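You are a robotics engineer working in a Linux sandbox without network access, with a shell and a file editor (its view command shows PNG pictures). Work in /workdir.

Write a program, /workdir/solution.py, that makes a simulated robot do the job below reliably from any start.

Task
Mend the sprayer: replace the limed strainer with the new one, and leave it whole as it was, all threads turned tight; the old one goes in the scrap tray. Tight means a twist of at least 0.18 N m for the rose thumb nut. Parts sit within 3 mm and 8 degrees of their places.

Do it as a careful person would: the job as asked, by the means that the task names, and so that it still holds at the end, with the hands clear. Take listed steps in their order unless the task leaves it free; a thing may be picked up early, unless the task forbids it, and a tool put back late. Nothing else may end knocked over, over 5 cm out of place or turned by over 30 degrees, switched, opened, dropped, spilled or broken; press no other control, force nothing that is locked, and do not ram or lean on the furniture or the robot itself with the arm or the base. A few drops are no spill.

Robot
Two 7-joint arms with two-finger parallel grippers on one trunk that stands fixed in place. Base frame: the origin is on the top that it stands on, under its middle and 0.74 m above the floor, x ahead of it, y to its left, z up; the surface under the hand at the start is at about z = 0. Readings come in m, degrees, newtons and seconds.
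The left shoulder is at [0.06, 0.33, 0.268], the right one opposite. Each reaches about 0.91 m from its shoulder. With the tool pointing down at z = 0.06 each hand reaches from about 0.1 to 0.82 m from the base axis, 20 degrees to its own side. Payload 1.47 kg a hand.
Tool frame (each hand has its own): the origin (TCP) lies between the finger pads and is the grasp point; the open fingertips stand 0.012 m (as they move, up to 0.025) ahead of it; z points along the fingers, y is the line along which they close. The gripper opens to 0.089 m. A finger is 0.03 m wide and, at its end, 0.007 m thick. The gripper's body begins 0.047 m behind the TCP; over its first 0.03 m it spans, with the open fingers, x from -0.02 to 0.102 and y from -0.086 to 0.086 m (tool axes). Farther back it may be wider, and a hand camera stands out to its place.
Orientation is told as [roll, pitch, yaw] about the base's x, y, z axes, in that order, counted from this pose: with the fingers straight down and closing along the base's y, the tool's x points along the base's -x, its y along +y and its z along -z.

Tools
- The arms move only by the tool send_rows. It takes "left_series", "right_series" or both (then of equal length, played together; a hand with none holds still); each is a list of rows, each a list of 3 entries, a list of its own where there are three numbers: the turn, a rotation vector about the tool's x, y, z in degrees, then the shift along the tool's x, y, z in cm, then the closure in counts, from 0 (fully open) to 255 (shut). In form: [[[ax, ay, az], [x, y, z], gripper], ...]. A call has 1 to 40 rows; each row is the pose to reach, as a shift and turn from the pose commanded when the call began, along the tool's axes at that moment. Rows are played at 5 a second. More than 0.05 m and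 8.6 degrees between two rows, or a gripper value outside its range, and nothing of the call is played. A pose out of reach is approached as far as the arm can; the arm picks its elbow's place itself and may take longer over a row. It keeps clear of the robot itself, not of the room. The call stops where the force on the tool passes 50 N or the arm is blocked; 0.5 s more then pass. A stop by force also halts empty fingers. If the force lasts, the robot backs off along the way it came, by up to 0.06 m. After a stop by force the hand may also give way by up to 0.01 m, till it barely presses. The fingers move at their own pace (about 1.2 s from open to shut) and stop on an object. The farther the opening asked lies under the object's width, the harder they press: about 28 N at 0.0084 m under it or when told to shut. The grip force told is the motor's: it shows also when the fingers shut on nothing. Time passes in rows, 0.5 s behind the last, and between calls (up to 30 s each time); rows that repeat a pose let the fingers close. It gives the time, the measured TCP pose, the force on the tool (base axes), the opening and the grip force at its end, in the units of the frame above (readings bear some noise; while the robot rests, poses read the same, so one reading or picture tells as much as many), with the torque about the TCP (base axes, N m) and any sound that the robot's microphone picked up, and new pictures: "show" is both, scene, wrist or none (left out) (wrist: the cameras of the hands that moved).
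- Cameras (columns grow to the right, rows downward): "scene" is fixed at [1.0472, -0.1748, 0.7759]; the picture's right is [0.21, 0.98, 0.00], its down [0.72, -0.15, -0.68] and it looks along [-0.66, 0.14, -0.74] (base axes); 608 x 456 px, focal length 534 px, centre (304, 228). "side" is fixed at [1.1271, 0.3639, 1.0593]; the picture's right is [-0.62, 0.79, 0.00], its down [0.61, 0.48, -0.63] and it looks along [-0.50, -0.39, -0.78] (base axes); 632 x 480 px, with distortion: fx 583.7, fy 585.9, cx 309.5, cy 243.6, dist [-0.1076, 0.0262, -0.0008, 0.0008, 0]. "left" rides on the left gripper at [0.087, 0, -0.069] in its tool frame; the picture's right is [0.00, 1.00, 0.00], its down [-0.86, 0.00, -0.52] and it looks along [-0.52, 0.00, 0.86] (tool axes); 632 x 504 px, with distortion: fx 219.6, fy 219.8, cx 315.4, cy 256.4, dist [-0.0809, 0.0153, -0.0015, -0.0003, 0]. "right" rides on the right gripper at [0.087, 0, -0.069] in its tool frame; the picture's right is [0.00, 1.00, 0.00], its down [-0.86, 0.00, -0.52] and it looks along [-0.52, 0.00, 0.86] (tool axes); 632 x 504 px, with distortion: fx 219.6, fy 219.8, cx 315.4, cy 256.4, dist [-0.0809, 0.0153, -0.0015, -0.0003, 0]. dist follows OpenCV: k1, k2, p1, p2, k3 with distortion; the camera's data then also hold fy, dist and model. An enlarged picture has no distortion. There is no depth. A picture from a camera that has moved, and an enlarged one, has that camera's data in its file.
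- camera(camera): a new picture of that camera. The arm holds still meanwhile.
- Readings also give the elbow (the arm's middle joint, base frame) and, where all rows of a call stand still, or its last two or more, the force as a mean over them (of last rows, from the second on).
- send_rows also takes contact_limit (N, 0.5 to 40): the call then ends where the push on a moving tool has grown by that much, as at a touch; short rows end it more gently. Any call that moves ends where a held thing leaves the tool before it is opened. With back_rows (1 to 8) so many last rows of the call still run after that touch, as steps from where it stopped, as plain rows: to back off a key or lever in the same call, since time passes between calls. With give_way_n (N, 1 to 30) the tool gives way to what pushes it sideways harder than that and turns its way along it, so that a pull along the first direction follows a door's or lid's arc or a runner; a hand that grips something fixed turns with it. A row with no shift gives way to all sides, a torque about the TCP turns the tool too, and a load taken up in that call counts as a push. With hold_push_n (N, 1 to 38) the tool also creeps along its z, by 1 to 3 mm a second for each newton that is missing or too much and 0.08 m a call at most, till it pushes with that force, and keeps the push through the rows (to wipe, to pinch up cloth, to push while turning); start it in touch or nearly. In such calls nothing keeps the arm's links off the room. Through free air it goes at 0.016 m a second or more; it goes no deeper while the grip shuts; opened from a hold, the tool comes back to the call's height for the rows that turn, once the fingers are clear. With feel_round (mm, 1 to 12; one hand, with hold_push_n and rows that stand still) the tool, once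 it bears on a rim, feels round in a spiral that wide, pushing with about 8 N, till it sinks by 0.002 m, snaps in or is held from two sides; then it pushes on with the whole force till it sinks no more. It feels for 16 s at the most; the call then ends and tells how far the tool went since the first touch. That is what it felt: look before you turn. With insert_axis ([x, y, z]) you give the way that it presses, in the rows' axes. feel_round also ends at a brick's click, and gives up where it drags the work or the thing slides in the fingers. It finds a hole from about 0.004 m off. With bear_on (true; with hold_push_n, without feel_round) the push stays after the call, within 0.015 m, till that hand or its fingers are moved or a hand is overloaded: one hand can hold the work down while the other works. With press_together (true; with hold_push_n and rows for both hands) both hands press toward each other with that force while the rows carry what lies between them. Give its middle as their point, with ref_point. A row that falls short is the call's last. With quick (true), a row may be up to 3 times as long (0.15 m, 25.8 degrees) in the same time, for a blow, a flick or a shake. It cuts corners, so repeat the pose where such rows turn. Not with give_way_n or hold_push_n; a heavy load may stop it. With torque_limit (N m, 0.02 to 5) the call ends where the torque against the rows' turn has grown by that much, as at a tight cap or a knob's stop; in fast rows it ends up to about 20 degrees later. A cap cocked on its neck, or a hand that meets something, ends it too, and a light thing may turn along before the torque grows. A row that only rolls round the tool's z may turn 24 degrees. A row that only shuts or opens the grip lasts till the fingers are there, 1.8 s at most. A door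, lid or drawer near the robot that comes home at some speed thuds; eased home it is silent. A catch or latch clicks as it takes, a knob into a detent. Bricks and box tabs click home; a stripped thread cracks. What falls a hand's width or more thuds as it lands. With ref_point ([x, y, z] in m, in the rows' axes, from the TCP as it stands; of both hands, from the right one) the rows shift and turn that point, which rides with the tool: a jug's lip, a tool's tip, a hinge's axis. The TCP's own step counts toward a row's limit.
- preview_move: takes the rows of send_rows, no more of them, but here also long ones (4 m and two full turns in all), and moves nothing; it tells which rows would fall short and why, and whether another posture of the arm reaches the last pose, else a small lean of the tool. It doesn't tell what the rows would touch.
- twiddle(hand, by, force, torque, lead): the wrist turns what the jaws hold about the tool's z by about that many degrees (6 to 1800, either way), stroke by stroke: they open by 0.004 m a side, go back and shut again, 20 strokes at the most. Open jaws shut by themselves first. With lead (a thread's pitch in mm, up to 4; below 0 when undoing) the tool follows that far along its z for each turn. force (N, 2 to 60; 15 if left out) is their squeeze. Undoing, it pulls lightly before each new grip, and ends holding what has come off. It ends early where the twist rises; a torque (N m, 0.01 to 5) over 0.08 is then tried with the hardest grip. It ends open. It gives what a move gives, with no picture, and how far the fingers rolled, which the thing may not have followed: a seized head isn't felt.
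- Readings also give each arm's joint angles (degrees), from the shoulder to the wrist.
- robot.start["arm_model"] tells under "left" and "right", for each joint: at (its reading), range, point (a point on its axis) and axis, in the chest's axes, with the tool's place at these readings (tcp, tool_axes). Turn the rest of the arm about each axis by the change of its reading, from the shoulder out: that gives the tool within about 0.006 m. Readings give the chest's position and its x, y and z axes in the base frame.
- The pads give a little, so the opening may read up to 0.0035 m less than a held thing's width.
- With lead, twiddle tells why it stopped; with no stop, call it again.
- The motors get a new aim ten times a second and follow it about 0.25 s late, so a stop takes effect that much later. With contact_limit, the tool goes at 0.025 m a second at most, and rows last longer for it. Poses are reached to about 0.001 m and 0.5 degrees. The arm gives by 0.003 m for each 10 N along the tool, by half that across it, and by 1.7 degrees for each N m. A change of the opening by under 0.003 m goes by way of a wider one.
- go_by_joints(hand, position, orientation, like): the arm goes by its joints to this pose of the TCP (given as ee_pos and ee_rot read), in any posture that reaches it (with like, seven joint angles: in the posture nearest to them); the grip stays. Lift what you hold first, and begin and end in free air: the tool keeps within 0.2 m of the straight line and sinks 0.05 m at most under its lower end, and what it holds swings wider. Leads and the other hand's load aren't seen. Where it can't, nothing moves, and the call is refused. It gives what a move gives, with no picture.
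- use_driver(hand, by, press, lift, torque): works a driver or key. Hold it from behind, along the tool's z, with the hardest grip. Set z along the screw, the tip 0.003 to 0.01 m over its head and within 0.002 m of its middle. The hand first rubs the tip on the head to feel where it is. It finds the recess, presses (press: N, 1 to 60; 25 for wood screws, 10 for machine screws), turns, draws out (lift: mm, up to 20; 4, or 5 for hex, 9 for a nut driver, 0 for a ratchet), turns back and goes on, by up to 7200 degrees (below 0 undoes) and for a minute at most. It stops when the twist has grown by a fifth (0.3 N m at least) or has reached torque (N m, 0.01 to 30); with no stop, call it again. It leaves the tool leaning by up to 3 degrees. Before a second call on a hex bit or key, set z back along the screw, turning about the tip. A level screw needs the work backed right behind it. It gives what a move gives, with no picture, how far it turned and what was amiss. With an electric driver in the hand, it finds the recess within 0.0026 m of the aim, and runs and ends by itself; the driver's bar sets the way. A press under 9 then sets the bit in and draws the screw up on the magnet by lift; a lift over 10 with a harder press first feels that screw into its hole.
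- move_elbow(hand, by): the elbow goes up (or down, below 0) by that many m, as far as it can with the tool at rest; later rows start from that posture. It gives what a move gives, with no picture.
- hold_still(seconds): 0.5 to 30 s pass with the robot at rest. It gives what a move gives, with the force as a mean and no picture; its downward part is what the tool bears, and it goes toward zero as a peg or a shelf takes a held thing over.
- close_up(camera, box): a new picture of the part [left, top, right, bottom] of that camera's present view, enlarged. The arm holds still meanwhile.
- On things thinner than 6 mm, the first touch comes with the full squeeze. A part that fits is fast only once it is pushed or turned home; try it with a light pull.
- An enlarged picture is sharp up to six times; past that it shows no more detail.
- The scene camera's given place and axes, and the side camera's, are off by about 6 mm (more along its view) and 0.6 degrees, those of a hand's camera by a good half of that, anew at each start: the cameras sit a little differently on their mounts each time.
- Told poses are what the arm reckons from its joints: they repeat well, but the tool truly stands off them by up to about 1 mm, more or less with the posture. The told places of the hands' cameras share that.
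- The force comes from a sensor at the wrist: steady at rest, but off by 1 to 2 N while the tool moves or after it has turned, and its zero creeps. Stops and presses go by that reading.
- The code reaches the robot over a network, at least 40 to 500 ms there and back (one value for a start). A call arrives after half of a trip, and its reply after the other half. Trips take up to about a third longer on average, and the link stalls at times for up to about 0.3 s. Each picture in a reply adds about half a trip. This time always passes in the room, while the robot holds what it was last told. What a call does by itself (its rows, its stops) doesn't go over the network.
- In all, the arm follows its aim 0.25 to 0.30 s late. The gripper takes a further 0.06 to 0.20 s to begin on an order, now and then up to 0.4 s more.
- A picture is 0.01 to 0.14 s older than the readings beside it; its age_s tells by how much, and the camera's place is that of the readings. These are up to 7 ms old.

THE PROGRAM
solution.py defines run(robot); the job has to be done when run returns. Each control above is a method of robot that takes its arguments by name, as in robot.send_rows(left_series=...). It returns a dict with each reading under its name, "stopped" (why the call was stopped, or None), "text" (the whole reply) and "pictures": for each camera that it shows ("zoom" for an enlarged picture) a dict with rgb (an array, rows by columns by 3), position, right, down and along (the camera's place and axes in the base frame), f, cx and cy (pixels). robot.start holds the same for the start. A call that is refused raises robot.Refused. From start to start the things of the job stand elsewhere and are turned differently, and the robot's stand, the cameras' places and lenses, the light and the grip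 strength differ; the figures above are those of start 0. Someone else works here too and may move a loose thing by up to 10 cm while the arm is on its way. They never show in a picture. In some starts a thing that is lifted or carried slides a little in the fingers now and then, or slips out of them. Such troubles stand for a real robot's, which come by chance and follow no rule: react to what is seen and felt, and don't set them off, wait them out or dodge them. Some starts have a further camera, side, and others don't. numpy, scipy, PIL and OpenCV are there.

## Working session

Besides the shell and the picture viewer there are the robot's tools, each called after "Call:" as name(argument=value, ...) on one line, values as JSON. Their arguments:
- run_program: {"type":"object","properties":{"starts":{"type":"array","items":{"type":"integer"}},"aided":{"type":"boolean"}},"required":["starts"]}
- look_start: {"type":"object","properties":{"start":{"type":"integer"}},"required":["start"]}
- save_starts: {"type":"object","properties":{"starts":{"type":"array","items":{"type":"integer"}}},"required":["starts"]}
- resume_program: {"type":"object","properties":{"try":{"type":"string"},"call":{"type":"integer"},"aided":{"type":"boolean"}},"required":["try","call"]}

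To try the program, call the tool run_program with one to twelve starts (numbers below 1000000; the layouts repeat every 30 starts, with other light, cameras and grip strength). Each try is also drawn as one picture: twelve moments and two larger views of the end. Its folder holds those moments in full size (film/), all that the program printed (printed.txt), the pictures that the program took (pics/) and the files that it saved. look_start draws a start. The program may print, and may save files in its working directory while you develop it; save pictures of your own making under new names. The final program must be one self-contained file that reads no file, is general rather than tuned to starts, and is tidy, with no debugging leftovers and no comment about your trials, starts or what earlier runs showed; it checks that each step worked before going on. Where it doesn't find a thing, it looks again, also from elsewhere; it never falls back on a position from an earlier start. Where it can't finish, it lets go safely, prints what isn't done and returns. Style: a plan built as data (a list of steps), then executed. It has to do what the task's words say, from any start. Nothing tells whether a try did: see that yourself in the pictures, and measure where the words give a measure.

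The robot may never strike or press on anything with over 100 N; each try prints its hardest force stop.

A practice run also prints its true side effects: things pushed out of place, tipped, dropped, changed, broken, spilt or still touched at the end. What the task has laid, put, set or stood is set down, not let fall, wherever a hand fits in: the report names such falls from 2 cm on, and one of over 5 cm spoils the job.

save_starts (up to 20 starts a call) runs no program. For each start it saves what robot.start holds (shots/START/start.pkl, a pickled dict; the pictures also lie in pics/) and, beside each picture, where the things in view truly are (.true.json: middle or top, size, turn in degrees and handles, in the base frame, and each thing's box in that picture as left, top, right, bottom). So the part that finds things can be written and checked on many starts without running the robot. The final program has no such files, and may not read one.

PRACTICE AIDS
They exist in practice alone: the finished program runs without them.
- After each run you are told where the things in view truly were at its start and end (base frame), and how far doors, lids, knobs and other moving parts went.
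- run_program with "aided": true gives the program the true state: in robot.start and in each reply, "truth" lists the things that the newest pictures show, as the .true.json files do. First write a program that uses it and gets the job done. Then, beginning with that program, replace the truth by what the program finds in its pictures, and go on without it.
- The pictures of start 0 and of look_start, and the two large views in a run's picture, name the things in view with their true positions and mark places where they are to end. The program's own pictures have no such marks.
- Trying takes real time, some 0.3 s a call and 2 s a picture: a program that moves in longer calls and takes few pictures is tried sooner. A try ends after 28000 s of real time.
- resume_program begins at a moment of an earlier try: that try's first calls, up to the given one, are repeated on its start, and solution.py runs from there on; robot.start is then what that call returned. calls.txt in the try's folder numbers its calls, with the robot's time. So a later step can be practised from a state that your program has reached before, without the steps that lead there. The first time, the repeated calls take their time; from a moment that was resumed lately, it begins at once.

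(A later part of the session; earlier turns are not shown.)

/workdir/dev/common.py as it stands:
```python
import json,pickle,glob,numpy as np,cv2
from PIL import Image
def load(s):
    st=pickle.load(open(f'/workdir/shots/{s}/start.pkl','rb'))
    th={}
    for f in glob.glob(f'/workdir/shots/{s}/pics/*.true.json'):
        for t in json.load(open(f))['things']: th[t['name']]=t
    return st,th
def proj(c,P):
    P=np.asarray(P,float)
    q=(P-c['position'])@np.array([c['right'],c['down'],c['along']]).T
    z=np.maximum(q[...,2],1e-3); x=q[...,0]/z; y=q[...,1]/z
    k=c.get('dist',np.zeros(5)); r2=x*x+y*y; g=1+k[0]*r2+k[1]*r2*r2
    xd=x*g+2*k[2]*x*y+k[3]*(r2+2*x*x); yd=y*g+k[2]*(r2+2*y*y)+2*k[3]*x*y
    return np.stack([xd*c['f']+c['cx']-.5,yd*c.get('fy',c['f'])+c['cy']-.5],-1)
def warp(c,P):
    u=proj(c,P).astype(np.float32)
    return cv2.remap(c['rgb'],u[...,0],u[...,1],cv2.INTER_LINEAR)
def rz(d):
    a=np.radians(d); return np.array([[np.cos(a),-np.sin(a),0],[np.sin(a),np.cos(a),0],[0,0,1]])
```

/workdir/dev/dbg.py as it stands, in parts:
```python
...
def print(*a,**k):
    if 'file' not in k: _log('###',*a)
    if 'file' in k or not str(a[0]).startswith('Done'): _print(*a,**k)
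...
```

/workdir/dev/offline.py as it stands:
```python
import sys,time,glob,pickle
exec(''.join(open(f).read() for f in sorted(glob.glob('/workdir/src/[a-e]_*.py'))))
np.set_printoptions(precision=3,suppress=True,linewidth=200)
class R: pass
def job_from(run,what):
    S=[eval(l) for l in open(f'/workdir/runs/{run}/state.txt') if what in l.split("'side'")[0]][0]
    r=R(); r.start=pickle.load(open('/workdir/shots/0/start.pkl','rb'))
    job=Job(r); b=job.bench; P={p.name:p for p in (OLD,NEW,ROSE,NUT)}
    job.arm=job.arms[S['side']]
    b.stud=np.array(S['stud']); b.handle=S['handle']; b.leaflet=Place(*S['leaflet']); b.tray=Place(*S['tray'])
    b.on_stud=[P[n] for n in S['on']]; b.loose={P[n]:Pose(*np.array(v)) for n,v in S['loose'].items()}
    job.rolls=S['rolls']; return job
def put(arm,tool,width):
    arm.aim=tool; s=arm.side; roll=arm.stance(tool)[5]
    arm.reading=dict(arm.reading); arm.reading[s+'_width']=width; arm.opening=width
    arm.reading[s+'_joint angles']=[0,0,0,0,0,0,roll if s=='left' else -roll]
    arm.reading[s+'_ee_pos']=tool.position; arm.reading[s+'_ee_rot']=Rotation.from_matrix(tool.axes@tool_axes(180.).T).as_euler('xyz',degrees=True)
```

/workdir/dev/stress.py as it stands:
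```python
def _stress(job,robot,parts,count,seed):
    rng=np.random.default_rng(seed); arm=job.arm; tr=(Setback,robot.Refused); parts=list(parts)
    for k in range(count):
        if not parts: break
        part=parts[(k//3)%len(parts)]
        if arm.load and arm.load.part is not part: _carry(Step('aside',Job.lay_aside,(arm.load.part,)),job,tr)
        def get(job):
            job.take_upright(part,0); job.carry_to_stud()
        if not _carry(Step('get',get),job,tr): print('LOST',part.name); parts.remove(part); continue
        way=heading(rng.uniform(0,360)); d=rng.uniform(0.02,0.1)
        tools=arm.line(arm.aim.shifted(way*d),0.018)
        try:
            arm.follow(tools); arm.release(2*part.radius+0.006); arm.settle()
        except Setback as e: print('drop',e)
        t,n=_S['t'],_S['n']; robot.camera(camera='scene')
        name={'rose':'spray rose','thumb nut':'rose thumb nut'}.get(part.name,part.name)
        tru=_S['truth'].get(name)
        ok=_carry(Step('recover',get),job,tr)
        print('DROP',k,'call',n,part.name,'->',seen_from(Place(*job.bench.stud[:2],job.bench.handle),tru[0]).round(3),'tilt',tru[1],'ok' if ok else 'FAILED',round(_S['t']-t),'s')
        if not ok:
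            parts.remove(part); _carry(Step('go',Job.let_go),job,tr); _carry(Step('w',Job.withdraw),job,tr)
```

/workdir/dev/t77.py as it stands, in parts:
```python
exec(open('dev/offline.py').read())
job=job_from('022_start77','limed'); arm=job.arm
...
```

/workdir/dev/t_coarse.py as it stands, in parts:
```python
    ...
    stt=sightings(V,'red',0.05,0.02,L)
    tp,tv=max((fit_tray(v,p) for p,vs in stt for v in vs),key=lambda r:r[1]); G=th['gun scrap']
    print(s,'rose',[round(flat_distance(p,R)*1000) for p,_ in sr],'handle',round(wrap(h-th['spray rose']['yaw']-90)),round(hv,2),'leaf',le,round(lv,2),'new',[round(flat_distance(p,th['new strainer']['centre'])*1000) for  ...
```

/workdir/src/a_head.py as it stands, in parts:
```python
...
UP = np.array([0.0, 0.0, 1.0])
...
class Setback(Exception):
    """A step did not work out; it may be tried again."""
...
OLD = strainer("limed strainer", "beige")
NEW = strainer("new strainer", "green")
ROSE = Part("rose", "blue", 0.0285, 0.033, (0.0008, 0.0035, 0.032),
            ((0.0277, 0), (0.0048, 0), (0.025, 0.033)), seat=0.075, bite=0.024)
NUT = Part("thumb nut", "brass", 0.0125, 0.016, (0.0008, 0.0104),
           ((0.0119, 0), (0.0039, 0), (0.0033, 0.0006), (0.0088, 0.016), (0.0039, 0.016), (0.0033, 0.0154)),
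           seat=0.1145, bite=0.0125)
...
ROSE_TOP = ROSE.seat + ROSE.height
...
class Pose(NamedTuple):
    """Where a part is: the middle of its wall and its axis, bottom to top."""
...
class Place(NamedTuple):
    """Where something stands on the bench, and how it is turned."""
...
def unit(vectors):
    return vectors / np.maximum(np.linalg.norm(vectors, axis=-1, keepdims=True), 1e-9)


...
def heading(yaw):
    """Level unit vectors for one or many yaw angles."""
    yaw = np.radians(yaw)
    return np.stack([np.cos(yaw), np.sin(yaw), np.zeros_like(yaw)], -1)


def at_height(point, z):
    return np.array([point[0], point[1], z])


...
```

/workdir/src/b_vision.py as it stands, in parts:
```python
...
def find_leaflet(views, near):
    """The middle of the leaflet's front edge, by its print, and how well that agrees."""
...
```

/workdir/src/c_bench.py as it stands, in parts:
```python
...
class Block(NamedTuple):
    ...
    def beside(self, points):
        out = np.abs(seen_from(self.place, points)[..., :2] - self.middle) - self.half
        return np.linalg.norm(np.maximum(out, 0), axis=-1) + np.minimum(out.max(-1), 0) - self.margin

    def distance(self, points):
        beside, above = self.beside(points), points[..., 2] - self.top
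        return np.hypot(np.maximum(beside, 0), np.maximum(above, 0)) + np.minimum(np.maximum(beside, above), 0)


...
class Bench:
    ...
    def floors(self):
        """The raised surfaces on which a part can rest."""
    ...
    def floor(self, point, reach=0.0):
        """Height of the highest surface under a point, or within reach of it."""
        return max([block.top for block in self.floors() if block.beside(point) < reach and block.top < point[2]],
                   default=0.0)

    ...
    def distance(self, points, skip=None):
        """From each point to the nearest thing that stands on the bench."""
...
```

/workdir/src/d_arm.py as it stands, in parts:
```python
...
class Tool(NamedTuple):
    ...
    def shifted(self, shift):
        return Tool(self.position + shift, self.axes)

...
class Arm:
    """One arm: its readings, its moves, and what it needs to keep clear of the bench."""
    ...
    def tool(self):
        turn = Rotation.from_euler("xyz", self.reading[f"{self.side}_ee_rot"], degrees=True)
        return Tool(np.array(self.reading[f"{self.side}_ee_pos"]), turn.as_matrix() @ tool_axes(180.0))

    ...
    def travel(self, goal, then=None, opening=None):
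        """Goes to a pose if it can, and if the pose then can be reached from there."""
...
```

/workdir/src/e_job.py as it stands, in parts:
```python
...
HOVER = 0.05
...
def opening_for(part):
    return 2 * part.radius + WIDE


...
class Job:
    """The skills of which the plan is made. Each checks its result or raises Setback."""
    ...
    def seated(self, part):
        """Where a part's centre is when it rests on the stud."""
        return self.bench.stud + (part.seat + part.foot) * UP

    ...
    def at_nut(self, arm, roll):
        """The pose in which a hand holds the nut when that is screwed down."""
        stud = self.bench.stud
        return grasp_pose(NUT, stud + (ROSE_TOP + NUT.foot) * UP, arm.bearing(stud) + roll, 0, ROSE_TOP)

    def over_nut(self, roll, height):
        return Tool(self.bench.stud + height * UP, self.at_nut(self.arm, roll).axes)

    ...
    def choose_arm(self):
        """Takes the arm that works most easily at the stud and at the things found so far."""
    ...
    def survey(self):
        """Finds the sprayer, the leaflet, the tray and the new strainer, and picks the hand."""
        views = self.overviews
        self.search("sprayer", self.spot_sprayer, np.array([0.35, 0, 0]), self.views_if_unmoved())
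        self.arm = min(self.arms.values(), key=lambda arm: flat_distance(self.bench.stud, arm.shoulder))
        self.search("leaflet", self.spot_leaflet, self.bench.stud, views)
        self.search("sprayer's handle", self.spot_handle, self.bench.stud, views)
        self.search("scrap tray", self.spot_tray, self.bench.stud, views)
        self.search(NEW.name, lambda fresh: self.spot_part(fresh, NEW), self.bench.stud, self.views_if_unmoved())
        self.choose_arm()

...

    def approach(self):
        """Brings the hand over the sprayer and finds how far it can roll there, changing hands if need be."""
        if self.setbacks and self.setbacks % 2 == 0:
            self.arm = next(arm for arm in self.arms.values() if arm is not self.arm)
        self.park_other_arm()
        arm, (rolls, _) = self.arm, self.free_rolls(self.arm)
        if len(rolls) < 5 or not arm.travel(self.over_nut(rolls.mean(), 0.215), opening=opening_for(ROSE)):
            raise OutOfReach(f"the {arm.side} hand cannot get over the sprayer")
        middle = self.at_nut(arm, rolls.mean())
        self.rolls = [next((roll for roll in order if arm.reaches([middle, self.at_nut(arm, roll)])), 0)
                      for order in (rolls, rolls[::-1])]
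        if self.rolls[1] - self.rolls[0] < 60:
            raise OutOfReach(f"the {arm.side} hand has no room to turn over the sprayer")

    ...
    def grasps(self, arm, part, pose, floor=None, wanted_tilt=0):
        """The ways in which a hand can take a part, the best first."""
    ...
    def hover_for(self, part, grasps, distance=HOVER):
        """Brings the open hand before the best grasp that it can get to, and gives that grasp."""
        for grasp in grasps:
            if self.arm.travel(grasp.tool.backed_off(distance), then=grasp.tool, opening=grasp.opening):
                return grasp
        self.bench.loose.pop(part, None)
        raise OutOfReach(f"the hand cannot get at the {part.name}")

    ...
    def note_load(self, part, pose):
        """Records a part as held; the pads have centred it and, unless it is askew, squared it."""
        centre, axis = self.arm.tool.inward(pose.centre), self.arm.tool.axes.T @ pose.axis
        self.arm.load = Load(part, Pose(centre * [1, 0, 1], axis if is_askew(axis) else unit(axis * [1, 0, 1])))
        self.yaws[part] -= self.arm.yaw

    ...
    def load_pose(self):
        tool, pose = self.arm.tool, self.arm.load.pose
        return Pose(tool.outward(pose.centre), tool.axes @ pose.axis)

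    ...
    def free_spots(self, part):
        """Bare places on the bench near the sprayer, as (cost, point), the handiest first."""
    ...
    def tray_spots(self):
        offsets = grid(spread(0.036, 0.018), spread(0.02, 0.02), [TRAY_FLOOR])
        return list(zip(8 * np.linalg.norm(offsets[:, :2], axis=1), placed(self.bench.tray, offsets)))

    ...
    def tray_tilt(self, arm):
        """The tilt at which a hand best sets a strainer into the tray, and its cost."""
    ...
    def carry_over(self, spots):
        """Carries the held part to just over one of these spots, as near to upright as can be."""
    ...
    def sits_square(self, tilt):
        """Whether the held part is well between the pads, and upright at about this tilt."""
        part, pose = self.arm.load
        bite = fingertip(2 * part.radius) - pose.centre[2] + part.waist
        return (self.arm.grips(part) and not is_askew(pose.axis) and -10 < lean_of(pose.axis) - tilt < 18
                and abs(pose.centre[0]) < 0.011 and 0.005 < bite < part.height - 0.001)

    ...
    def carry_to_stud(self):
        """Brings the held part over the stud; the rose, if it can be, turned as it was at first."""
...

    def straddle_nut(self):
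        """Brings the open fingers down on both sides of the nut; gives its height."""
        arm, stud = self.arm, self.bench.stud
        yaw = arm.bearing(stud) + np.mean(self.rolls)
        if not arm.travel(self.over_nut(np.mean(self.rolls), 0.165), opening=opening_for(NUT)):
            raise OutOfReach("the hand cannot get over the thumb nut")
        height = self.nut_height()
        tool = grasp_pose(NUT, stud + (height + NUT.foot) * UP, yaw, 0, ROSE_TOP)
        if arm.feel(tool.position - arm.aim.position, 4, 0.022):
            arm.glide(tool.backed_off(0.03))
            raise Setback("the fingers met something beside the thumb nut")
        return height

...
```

```bash
cd /workdir && ls shots | tr '\n' ' '; cat > dev/t_mock.py <<'E'
import sys; sys.path.insert(0,'dev')
from common import load
exec(open('dev/offline.py').read())
import copy
def follow(arm,tools): put(arm,tools[-1],arm.width if arm.load else arm.opening)
Arm.follow=follow; Arm.reaches=lambda a,t:True; Arm.raise_elbow=lambda a:None
Arm.set_opening=lambda a,o:put(a,a.aim,o)
_routes=Arm.routes; cnt=[0]
def routes(a,s,e):
    for k,r in enumerate(_routes(a,s,e)): cnt[0]+=1; yield r
Arm.routes=routes
def seq(j,rng,moved):
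    b=j.bench; j.choose_arm(); yield 'approach'; j.approach(); arm=j.arm
    def move(p,r):
        for _ in range(50):
            q=np.array(p,float); q[:2]+=heading(rng.uniform(0,360))[:2]*rng.uniform(.03,.1)
            t=b.tray; l=b.loose; b.loose={}
            if r>0.05: b.tray=None
            ok=b.distance(at_height(q,.005))>r and min(f.beside(q) for f in b.floors())>r
            b.tray=t; b.loose=l
            if ok: return q
        return np.array(p,float)
    def lift(part,pose,tool,h):
        put(arm,tool,2*part.radius); j.note_load(part,pose); put(arm,tool.shifted((h-pose.centre[2]+part.foot)*UP),2*part.radius)
    def down(part):
        c=j.load_pose().centre; b.loose[part]=Pose(at_height(c,b.floor(c)+part.foot),UP); arm.load=None
        t=arm.aim.shifted(-0.045*UP); put(arm,t.shifted(HOVER*unit(UP-t.axes[:,2])),opening_for(part))
    lift(NUT,Pose(b.stud+(ROSE_TOP+NUT.foot)*UP,UP),j.at_nut(arm,j.rolls[1]),.143); b.on_stud.remove(NUT)
    yield 'nut aside'; j.carry_over(j.free_spots(NUT)); down(NUT)
    for part in (ROSE,OLD):
        yield 'take '+part.name; pose=Pose(j.seated(part),UP)
        g=j.hover_for(part,j.grasps(arm,part,pose,part.seat,0 if part is ROSE else j.tray_tilt(arm)[0]),0.06)
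        if part is ROSE: j.stud_tilt=g.tilt
        lift(part,pose,g.tool,.143); b.on_stud.remove(part)
        if part is OLD and moved=='tray': b.tray=Place(*move(b.tray,.07))
        yield 'lay '+part.name; j.carry_over(j.free_spots(part) if part is ROSE else j.tray_spots()); down(part)
    for part in (NEW,ROSE,NUT):
        if moved==part: b.loose[part]=Pose(move(b.loose[part].centre,part.radius+.005),UP)
        tilt=0 if part is NUT else j.stud_tilt
        for k in range(3):
            yield f'pick {part.name} {b.loose[part].centre}'; pose=b.loose[part]; g=j.hover_for(part,j.grasps(arm,part,pose,None,tilt)); b.loose.pop(part)
            lift(part,pose,g.tool,.03)
            if j.sits_square(tilt): break
            yield 'regrip '+part.name; j.carry_over(j.free_spots(part)); down(part)
        else: raise Setback('never square')
        yield 'mount '+part.name; j.carry_to_stud(); arm.load=None; b.on_stud.append(part); put(arm,arm.aim,opening_for(part))
    yield 'straddle'; assert arm.travel(j.over_nut(np.mean(j.rolls),0.165),opening=opening_for(NUT))
for s in map(int,sys.argv[2:]):
    st,th=load(s); r=R(); r.start=st; leaf=None; worst=(0,'')
    for k in range(int(sys.argv[1])):
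        rng=np.random.default_rng(s*100+k); j=Job(r); b=j.bench
        b.stud=at_height(th['spray rose']['centre'],0); b.handle=th['spray rose']['yaw']+90+rng.normal(0,1.5)
        G=th['gun scrap']; b.tray=Place(*(G['top'][:2]+rng.normal(0,.004,2)),G['yaw'])
        leaf=leaf or find_leaflet(j.overviews,b.stud)[0]; b.leaflet=Place(*(leaf+rng.normal(0,(.005,.005,1))))
        b.loose[NEW]=Pose(np.array(th['new strainer']['centre']),UP)
        moved=(None,'tray',NEW,ROSE,NUT,'tray',NEW)[k%7]; what=None
        try:
            for w in seq(j,rng,moved):
                worst=max(worst,(cnt[0],str(what))); cnt[0]=0; what=w
        except (Setback,AssertionError) as e: print('FAIL',s,k,j.arm.side,what,e,np.array(b.tray) if moved=='tray' else '',flush=True); cnt[0]=0
    print(s,j.arm.side,worst,flush=True)
E
(timeout 560 python3 dev/t_mock.py 7 0 1 2 3 4 5 6 7 8 9 > /tmp/m1.txt 2>&1 &  timeout 560 python3 dev/t_mock.py 7 10 11 12 13 14 15 16 17 18 19 > /tmp/m2.txt 2>&1; wait); cat /tmp/m1.txt /tmp/m2.txt
```

```text
0 1 10 11 12 13 14 15 16 17 18 19 2 3 4 5 6 7 8 9 FAIL 0 0 right regrip new strainer never square 
FAIL 0 1 right regrip new strainer never square [ 0.706 -0.09  -4.   ]
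FAIL 0 2 right regrip new strainer never square 
FAIL 0 3 right regrip new strainer never square 
FAIL 0 4 right regrip new strainer never square 
FAIL 0 5 right regrip new strainer never square [ 0.765 -0.011 -4.   ]
FAIL 0 6 right regrip new strainer never square 
0 right (7, 'pick new strainer [0.265 0.057 0.011]')
FAIL 1 0 left regrip new strainer never square 
FAIL 1 1 left regrip new strainer never square [  0.273   0.086 163.   ]
FAIL 1 2 left pick new strainer [ 0.897 -0.046  0.011] the hand cannot get at the new strainer 
FAIL 1 3 left regrip new strainer never square 
FAIL 1 4 left regrip new strainer never square 
FAIL 1 5 left regrip new strainer never square [  0.298   0.087 163.   ]
FAIL 1 6 left regrip new strainer never square 
1 left (5, 'pick new strainer [0.828 0.028 0.011]')
FAIL 2 0 right regrip new strainer never square 
FAIL 2 1 right regrip new strainer never square [  0.746  -0.008 -15.   ]
FAIL 2 2 right regrip new strainer never square 
FAIL 2 3 right regrip new strainer never square 
FAIL 2 4 right regrip new strainer never square 
FAIL 2 5 right regrip new strainer never square [  0.681  -0.039 -15.   ]
FAIL 2 6 right regrip new strainer never square 
2 right (5, 'take rose')
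FAIL 3 0 left regrip new strainer never square 
FAIL 3 1 left regrip new strainer never square [  0.323   0.185 156.   ]
FAIL 3 2 left regrip new strainer never square 
FAIL 3 3 left regrip new strainer never square 
FAIL 3 4 left regrip new strainer never square 
FAIL 3 5 left regrip new strainer never square [  0.369   0.225 156.   ]
FAIL 3 6 left regrip new strainer never square 
3 left (5, 'pick new strainer [0.703 0.028 0.011]')
FAIL 4 0 left regrip new strainer never square 
FAIL 4 1 left regrip new strainer never square [  0.298  -0.345 -76.   ]
FAIL 4 2 left regrip new strainer never square 
FAIL 4 3 left regrip new strainer never square 
FAIL 4 4 left regrip new strainer never square 
FAIL 4 5 left regrip new strainer never square [  0.292  -0.213 -76.   ]
FAIL 4 6 left regrip new strainer never square 
4 left (4, 'pick new strainer [0.339 0.139 0.011]')
FAIL 5 0 left regrip new strainer never square 
FAIL 5 1 left regrip new strainer never square [  0.371   0.216 167.   ]
FAIL 5 2 left regrip new strainer never square 
FAIL 5 3 left regrip new strainer never square 
FAIL 5 4 left regrip new strainer never square 
FAIL 5 5 left regrip new strainer never square [  0.333   0.205 167.   ]
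FAIL 5 6 left regrip new strainer never square 
5 left (4, 'lay rose')
FAIL 6 0 right regrip new strainer never square 
FAIL 6 1 right regrip new strainer never square [  0.125   0.164 118.   ]
FAIL 6 2 right regrip new strainer never square 
FAIL 6 3 right regrip new strainer never square 
FAIL 6 4 right regrip new strainer never square 
FAIL 6 5 right regrip new strainer never square [  0.147   0.206 118.   ]
FAIL 6 6 right regrip new strainer never square 
6 right (13, 'pick new strainer [ 0.214 -0.248  0.011]')
FAIL 7 0 left regrip new strainer never square 
FAIL 7 1 left regrip new strainer never square [  0.318   0.163 177.   ]
FAIL 7 2 left regrip new strainer never square 
FAIL 7 3 left regrip new strainer never square 
FAIL 7 4 left regrip new strainer never square 
FAIL 7 5 left regrip new strainer never square [  0.299   0.173 177.   ]
FAIL 7 6 left regrip new strainer never square 
7 left (5, 'pick new strainer [0.703 0.039 0.011]')
FAIL 8 0 right regrip new strainer never square 
FAIL 8 1 right regrip new strainer never square [  0.384  -0.373 -57.   ]
FAIL 8 2 right regrip new strainer never square 
FAIL 8 3 right regrip new strainer never square 
FAIL 8 4 right regrip new strainer never square 
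FAIL 8 5 right regrip new strainer never square [  0.396  -0.417 -57.   ]
FAIL 8 6 right regrip new strainer never square 
8 right (4, 'take rose')
FAIL 9 0 right regrip new strainer never square 
FAIL 9 1 right regrip new strainer never square [   0.255   -0.479 -120.   ]
FAIL 9 2 right regrip new strainer never square 
FAIL 9 3 right regrip new strainer never square 
FAIL 9 4 right regrip new strainer never square 
FAIL 9 5 right regrip new strainer never square [   0.194   -0.49  -120.   ]
FAIL 9 6 right regrip new strainer never square 
9 right (5, 'take rose')
FAIL 10 0 left regrip new strainer never square 
FAIL 10 1 left regrip new strainer never square [   0.157    0.1   -180.   ]
FAIL 10 2 left regrip new strainer never square 
FAIL 10 3 left regrip new strainer never square 
FAIL 10 4 left regrip new strainer never square 
FAIL 10 5 left regrip new strainer never square [   0.216    0.184 -180.   ]
FAIL 10 6 left regrip new strainer never square 
10 left (5, 'take rose')
FAIL 11 0 left regrip new strainer never square 
FAIL 11 1 left regrip new strainer never square [  0.218  -0.139 150.   ]
FAIL 11 2 left regrip new strainer never square 
FAIL 11 3 left regrip new strainer never square 
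FAIL 11 4 left regrip new strainer never square 
FAIL 11 5 left regrip new strainer never square [  0.209  -0.056 150.   ]
FAIL 11 6 left regrip new strainer never square 
11 left (10, 'pick new strainer [0.706 0.039 0.011]')
FAIL 12 0 right regrip new strainer never square 
FAIL 12 1 right regrip new strainer never square [ 0.633 -0.22   0.   ]
FAIL 12 2 right regrip new strainer never square 
FAIL 12 3 right regrip new strainer never square 
FAIL 12 4 right regrip new strainer never square 
FAIL 12 5 right regrip new strainer never square [ 0.808 -0.16   0.   ]
FAIL 12 6 right regrip new strainer never square 
12 right (5, 'pick new strainer [0.338 0.016 0.011]')
FAIL 13 0 right regrip new strainer never square 
FAIL 13 1 right regrip new strainer never square [  0.237  -0.45  -80.   ]
FAIL 13 2 left regrip new strainer never square 
FAIL 13 3 right regrip new strainer never square 
FAIL 13 4 left regrip new strainer never square 
FAIL 13 5 right regrip new strainer never square [  0.163  -0.439 -80.   ]
FAIL 13 6 left regrip new strainer never square 
13 left (28, 'pick new strainer [ 0.376 -0.091  0.011]')
FAIL 14 0 right regrip new strainer never square 
FAIL 14 1 right regrip new strainer never square [  0.29   -0.499 -69.   ]
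FAIL 14 2 right regrip new strainer never square 
FAIL 14 3 right regrip new strainer never square 
FAIL 14 4 right regrip new strainer never square 
FAIL 14 5 right regrip new strainer never square [  0.287  -0.436 -69.   ]
FAIL 14 6 right regrip new strainer never square 
14 right (5, 'take rose')
FAIL 15 0 left regrip new strainer never square 
FAIL 15 1 left regrip new strainer never square [   0.192   -0.034 -153.   ]
FAIL 15 2 left regrip new strainer never square 
FAIL 15 3 left regrip new strainer never square 
FAIL 15 4 left regrip new strainer never square 
FAIL 15 5 left regrip new strainer never square [   0.287   -0.105 -153.   ]
FAIL 15 6 left regrip new strainer never square 
15 left (5, 'regrip new strainer')
FAIL 16 0 right regrip new strainer never square 
FAIL 16 1 right regrip new strainer never square [ 0.885 -0.095 23.   ]
FAIL 16 2 right regrip new strainer never square 
FAIL 16 3 right regrip new strainer never square 
FAIL 16 4 right regrip new strainer never square 
FAIL 16 5 right regrip new strainer never square [ 0.877 -0.11  23.   ]
FAIL 16 6 right regrip new strainer never square 
16 right (5, 'pick new strainer [ 0.336 -0.07   0.011]')
FAIL 17 0 left regrip new strainer never square 
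FAIL 17 1 left regrip new strainer never square [   0.071   -0.117 -123.   ]
FAIL 17 2 left regrip new strainer never square 
FAIL 17 3 left regrip new strainer never square 
FAIL 17 4 left regrip new strainer never square 
FAIL 17 5 left regrip new strainer never square [   0.131   -0.094 -123.   ]
FAIL 17 6 left regrip new strainer never square 
17 left (34, 'pick new strainer [0.3   0.307 0.011]')
FAIL 18 0 right regrip new strainer never square 
FAIL 18 1 right regrip new strainer never square [ 0.699 -0.039  7.   ]
FAIL 18 2 right regrip new strainer never square 
FAIL 18 3 right regrip new strainer never square 
FAIL 18 4 right regrip new strainer never square 
FAIL 18 5 right regrip new strainer never square [ 0.692 -0.059  7.   ]
FAIL 18 6 right regrip new strainer never square 
18 right (4, 'pick new strainer [ 0.418 -0.181  0.011]')
FAIL 19 0 left regrip new strainer never square 
FAIL 19 1 left regrip new strainer never square [  0.326  -0.381 -14.   ]
FAIL 19 2 left regrip new strainer never square 
FAIL 19 3 left regrip new strainer never square 
FAIL 19 4 left regrip new strainer never square 
FAIL 19 5 left regrip new strainer never square [  0.357  -0.342 -14.   ]
FAIL 19 6 left regrip new strainer never square 
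19 left (35, 'regrip new strainer')
```

```bash
cd /workdir && wc -l src/*.py && awk 'length>120' src/*.py && cat build.sh && cat src/a_head.py
```

```text
  218 src/a_head.py
  413 src/b_vision.py
  101 src/c_bench.py
  380 src/d_arm.py
  806 src/e_job.py
 1918 total
#!/bin/bash
cd /workdir; cat src/[a-e]_*.py "$@" > solution.py; python3 -c "import ast;ast.parse(open('/workdir/solution.py').read())"; wc -l solution.py
"""Mend the sprayer: exchange its limed strainer for the new one.

A strainer, the rose and a thumb nut sit on one upright stud. One hand does
the whole job while the other is raised out of its way. Things are found by
their colour and then measured by fitting their outlines in enlarged pictures
of the hand's camera. PLAN, at the end of the file, lists the steps.

Lengths are in metres, angles in degrees, forces in N and twists in N m.
"""
from collections import defaultdict
from dataclasses import dataclass, field
from functools import cache, cached_property
from itertools import cycle, product
from typing import Callable, NamedTuple

import cv2
import numpy as np
from scipy.spatial.transform import Rotation

UP = np.array([0.0, 0.0, 1.0])
LEVEL = np.eye(3)[:2]


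class Setback(Exception):
    """A step did not work out; it may be tried again."""


# ------------------------------------------------------------------ the things

@dataclass(frozen=True)
class Part:
    """A round part. Depths count from its top face along its axis."""
    name: str
    colour: str
    radius: float
    height: float
    bands: tuple            # depths of the edges that run round its wall
    rings: tuple            # (radius, depth) of the circles on its two faces
    seat: float = 0.0       # height of its underside when it rests on the stud
    bite: float = 0.0       # depth to which the fingertips reach
    two_way: bool = False   # whether both of its ends are alike

    @property
    def waist(self):
        """Depth of the middle of the wall: the point that a pose refers to."""
        return (self.bands[0] + self.bands[-1]) / 2

    @property
    def foot(self):
        """Distance from the waist to the underside."""
        return self.height - self.waist

    def below(self, upright):
        """How far it reaches under its waist when its axis has this upward component."""
        return max(self.foot * upright, -self.waist * upright) + self.radius * np.sqrt(max(1 - upright ** 2, 0))


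def strainer(name, colour):
    rings = ((0.0111, 0), (0.0044, 0), (0.0036, 0.0008), (0.0111, 0.022), (0.0044, 0.022), (0.0036, 0.0212))
    return Part(name, colour, 0.01185, 0.022, (0.0008, 0.0043, 0.0177, 0.0212), rings,
                seat=0.081, bite=0.018, two_way=True)


OLD = strainer("limed strainer", "beige")
NEW = strainer("new strainer", "green")
ROSE = Part("rose", "blue", 0.0285, 0.033, (0.0008, 0.0035, 0.032),
            ((0.0277, 0), (0.0048, 0), (0.025, 0.033)), seat=0.075, bite=0.024)
NUT = Part("thumb nut", "brass", 0.0125, 0.016, (0.0008, 0.0104),
           ((0.0119, 0), (0.0039, 0), (0.0033, 0.0006), (0.0088, 0.016), (0.0039, 0.016), (0.0033, 0.0154)),
           seat=0.1145, bite=0.0125)
STUD = Part("stud", "brass", 0.0029, 0.011, (0.001, 0.011), ((0.002, 0),))

STUD_TOP = 0.121
ROSE_TOP = ROSE.seat + ROSE.height
NUT_DOWN = ROSE_TOP + 0.0011     # under this height the nut counts as resting on the rose
PITCH = 0.001
PLATE_TOP = 0.006
TIGHT, TIGHT_AIM = 0.18, 0.26

TRAY_HALF, TRAY_TOP, TRAY_FLOOR = (0.065, 0.05), 0.028, 0.004

LEAFLET_WIDTH, LEAFLET_DEPTH, LEAFLET_TOP, LEAFLET_LEAN = 0.42, 0.193, 0.265, 0.135
LEAFLET_INK = np.array([[float(c) for c in row] for row in """
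    .3332432223443323413323331.1
    12.......23.....2632....1342
    12.......12....13632....1572
    .....483...................2
    ...3398521...11..11..2441.12
    ..1555542....65..53..5662163
    ..587441.....32.263..5882462
    .35753.......223663...535662
    ...22.......2223631..2334422
    .........1..2333221..3333322
    14.....252........2334243331
    12.....352.....1..1..2332..1
    ...........141692.1..5763..1
    .....1.....47798531..5873..1
    ....55...1.3764541...5863..1
    ....11..431787441....5763..1
    ...133115335753......5663..1
    ...3334663..22....1..5663..1
    ...4555642........1..3442111
    1111111111111111111111111111
    """.replace(".", "0").split()], np.float32)

# Balls (x, y, z, radius) that cover the robot's leaning mast and its foot.
MAST_BALLS = [(0, 0, 0.04, 0.06), *((x, 0, 0.11, 0.04) for x in (-0.085, -0.045, -0.005, 0.03)),
              *((0.019 - 0.255 * z, 0, z, 0.028) for z in np.arange(0.1, 0.7, 0.015))]

# Hue range; least saturation where a surface glances and where it faces the camera; greatest saturation.
COLOURS = {
    "green": (100, 170, 0.25, 0.35, 2.0),
    "blue": (203, 245, 0.28, 0.48, 2.0),
    "red": (-20, 11, 0.45, 0.45, 2.0),
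    "brass": (29, 62, 0.42, 0.42, 2.0),
    "beige": (28, 70, 0.15, 0.15, 0.55),
}


class Pose(NamedTuple):
    """Where a part is: the middle of its wall and its axis, bottom to top."""
    centre: np.ndarray
    axis: np.ndarray


class Place(NamedTuple):
    """Where something stands on the bench, and how it is turned."""
    x: float
    y: float
    yaw: float


# ------------------------------------------------------------------- geometry

def unit(vectors):
    return vectors / np.maximum(np.linalg.norm(vectors, axis=-1, keepdims=True), 1e-9)


def wrap(angle):
    return (angle + 180) % 360 - 180


def angle_between(a, b):
    return float(np.degrees(np.arccos(np.clip(np.dot(a, b), -1, 1))))


def rotation(vector):
    return Rotation.from_rotvec(vector, degrees=True).as_matrix()


def rotation_vector(matrix):
    return Rotation.from_matrix(matrix).as_rotvec(degrees=True)


def swing(a, b):
    """Rotation vector of the least turn that takes direction a to b."""
    return unit(np.cross(a, b)) * angle_between(a, b)


def heading(yaw):
    """Level unit vectors for one or many yaw angles."""
    yaw = np.radians(yaw)
    return np.stack([np.cos(yaw), np.sin(yaw), np.zeros_like(yaw)], -1)


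def at_height(point, z):
    return np.array([point[0], point[1], z])


def flat_distance(a, b):
    return float(np.hypot(a[0] - b[0], a[1] - b[1]))


def placed(places, points):
    """Points of a thing's own frame in the base frame, for one or many places."""
    places, points = np.asarray(places, float), np.asarray(points, float)
    along = heading(places[..., 2])[..., None, :]
    origin = (places * [1, 1, 0])[..., None, :]
    return origin + points[:, :1] * along + points[:, 1:2] * np.cross(UP, along) + points[:, 2:] * UP


def seen_from(place, points):
    """Points of the base frame in a thing's own frame."""
    return (np.asarray(points) - at_height(place, 0)) @ rotation(UP * place.yaw)


def grid(*ranges):
    return np.stack(np.meshgrid(*ranges, indexing="ij"), -1).reshape(-1, len(ranges))


def spread(reach, step):
    """Evenly spaced values from -reach to reach, zero among them."""
    count = int(round(reach / step))
    return np.arange(-count, count + 1) * step


def in_batches(score, candidates):
    return np.hstack([score(candidates[i:i + 2000]) for i in range(0, len(candidates), 2000)])


def best_of(score, candidates, count):
    """The candidates with the highest scores, best first."""
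    return candidates[np.argsort(-in_batches(score, candidates))[:count]]


def climb(score, start, steps, halvings):
    """Pattern search for a nearby maximum; gives its place and its value."""
    moves = np.array(list(product((0, -1, 1), repeat=len(start))))
    best, steps = np.array(start, float), np.array(steps, float)
    for _ in range(40):
        values = score(best + moves * steps)
        choice = int(np.argmax(values))
        best += moves[choice] * steps
        if choice == 0:
            if halvings == 0:
                break
            steps, halvings = steps / 2, halvings - 1
    return best, float(values[choice])
```

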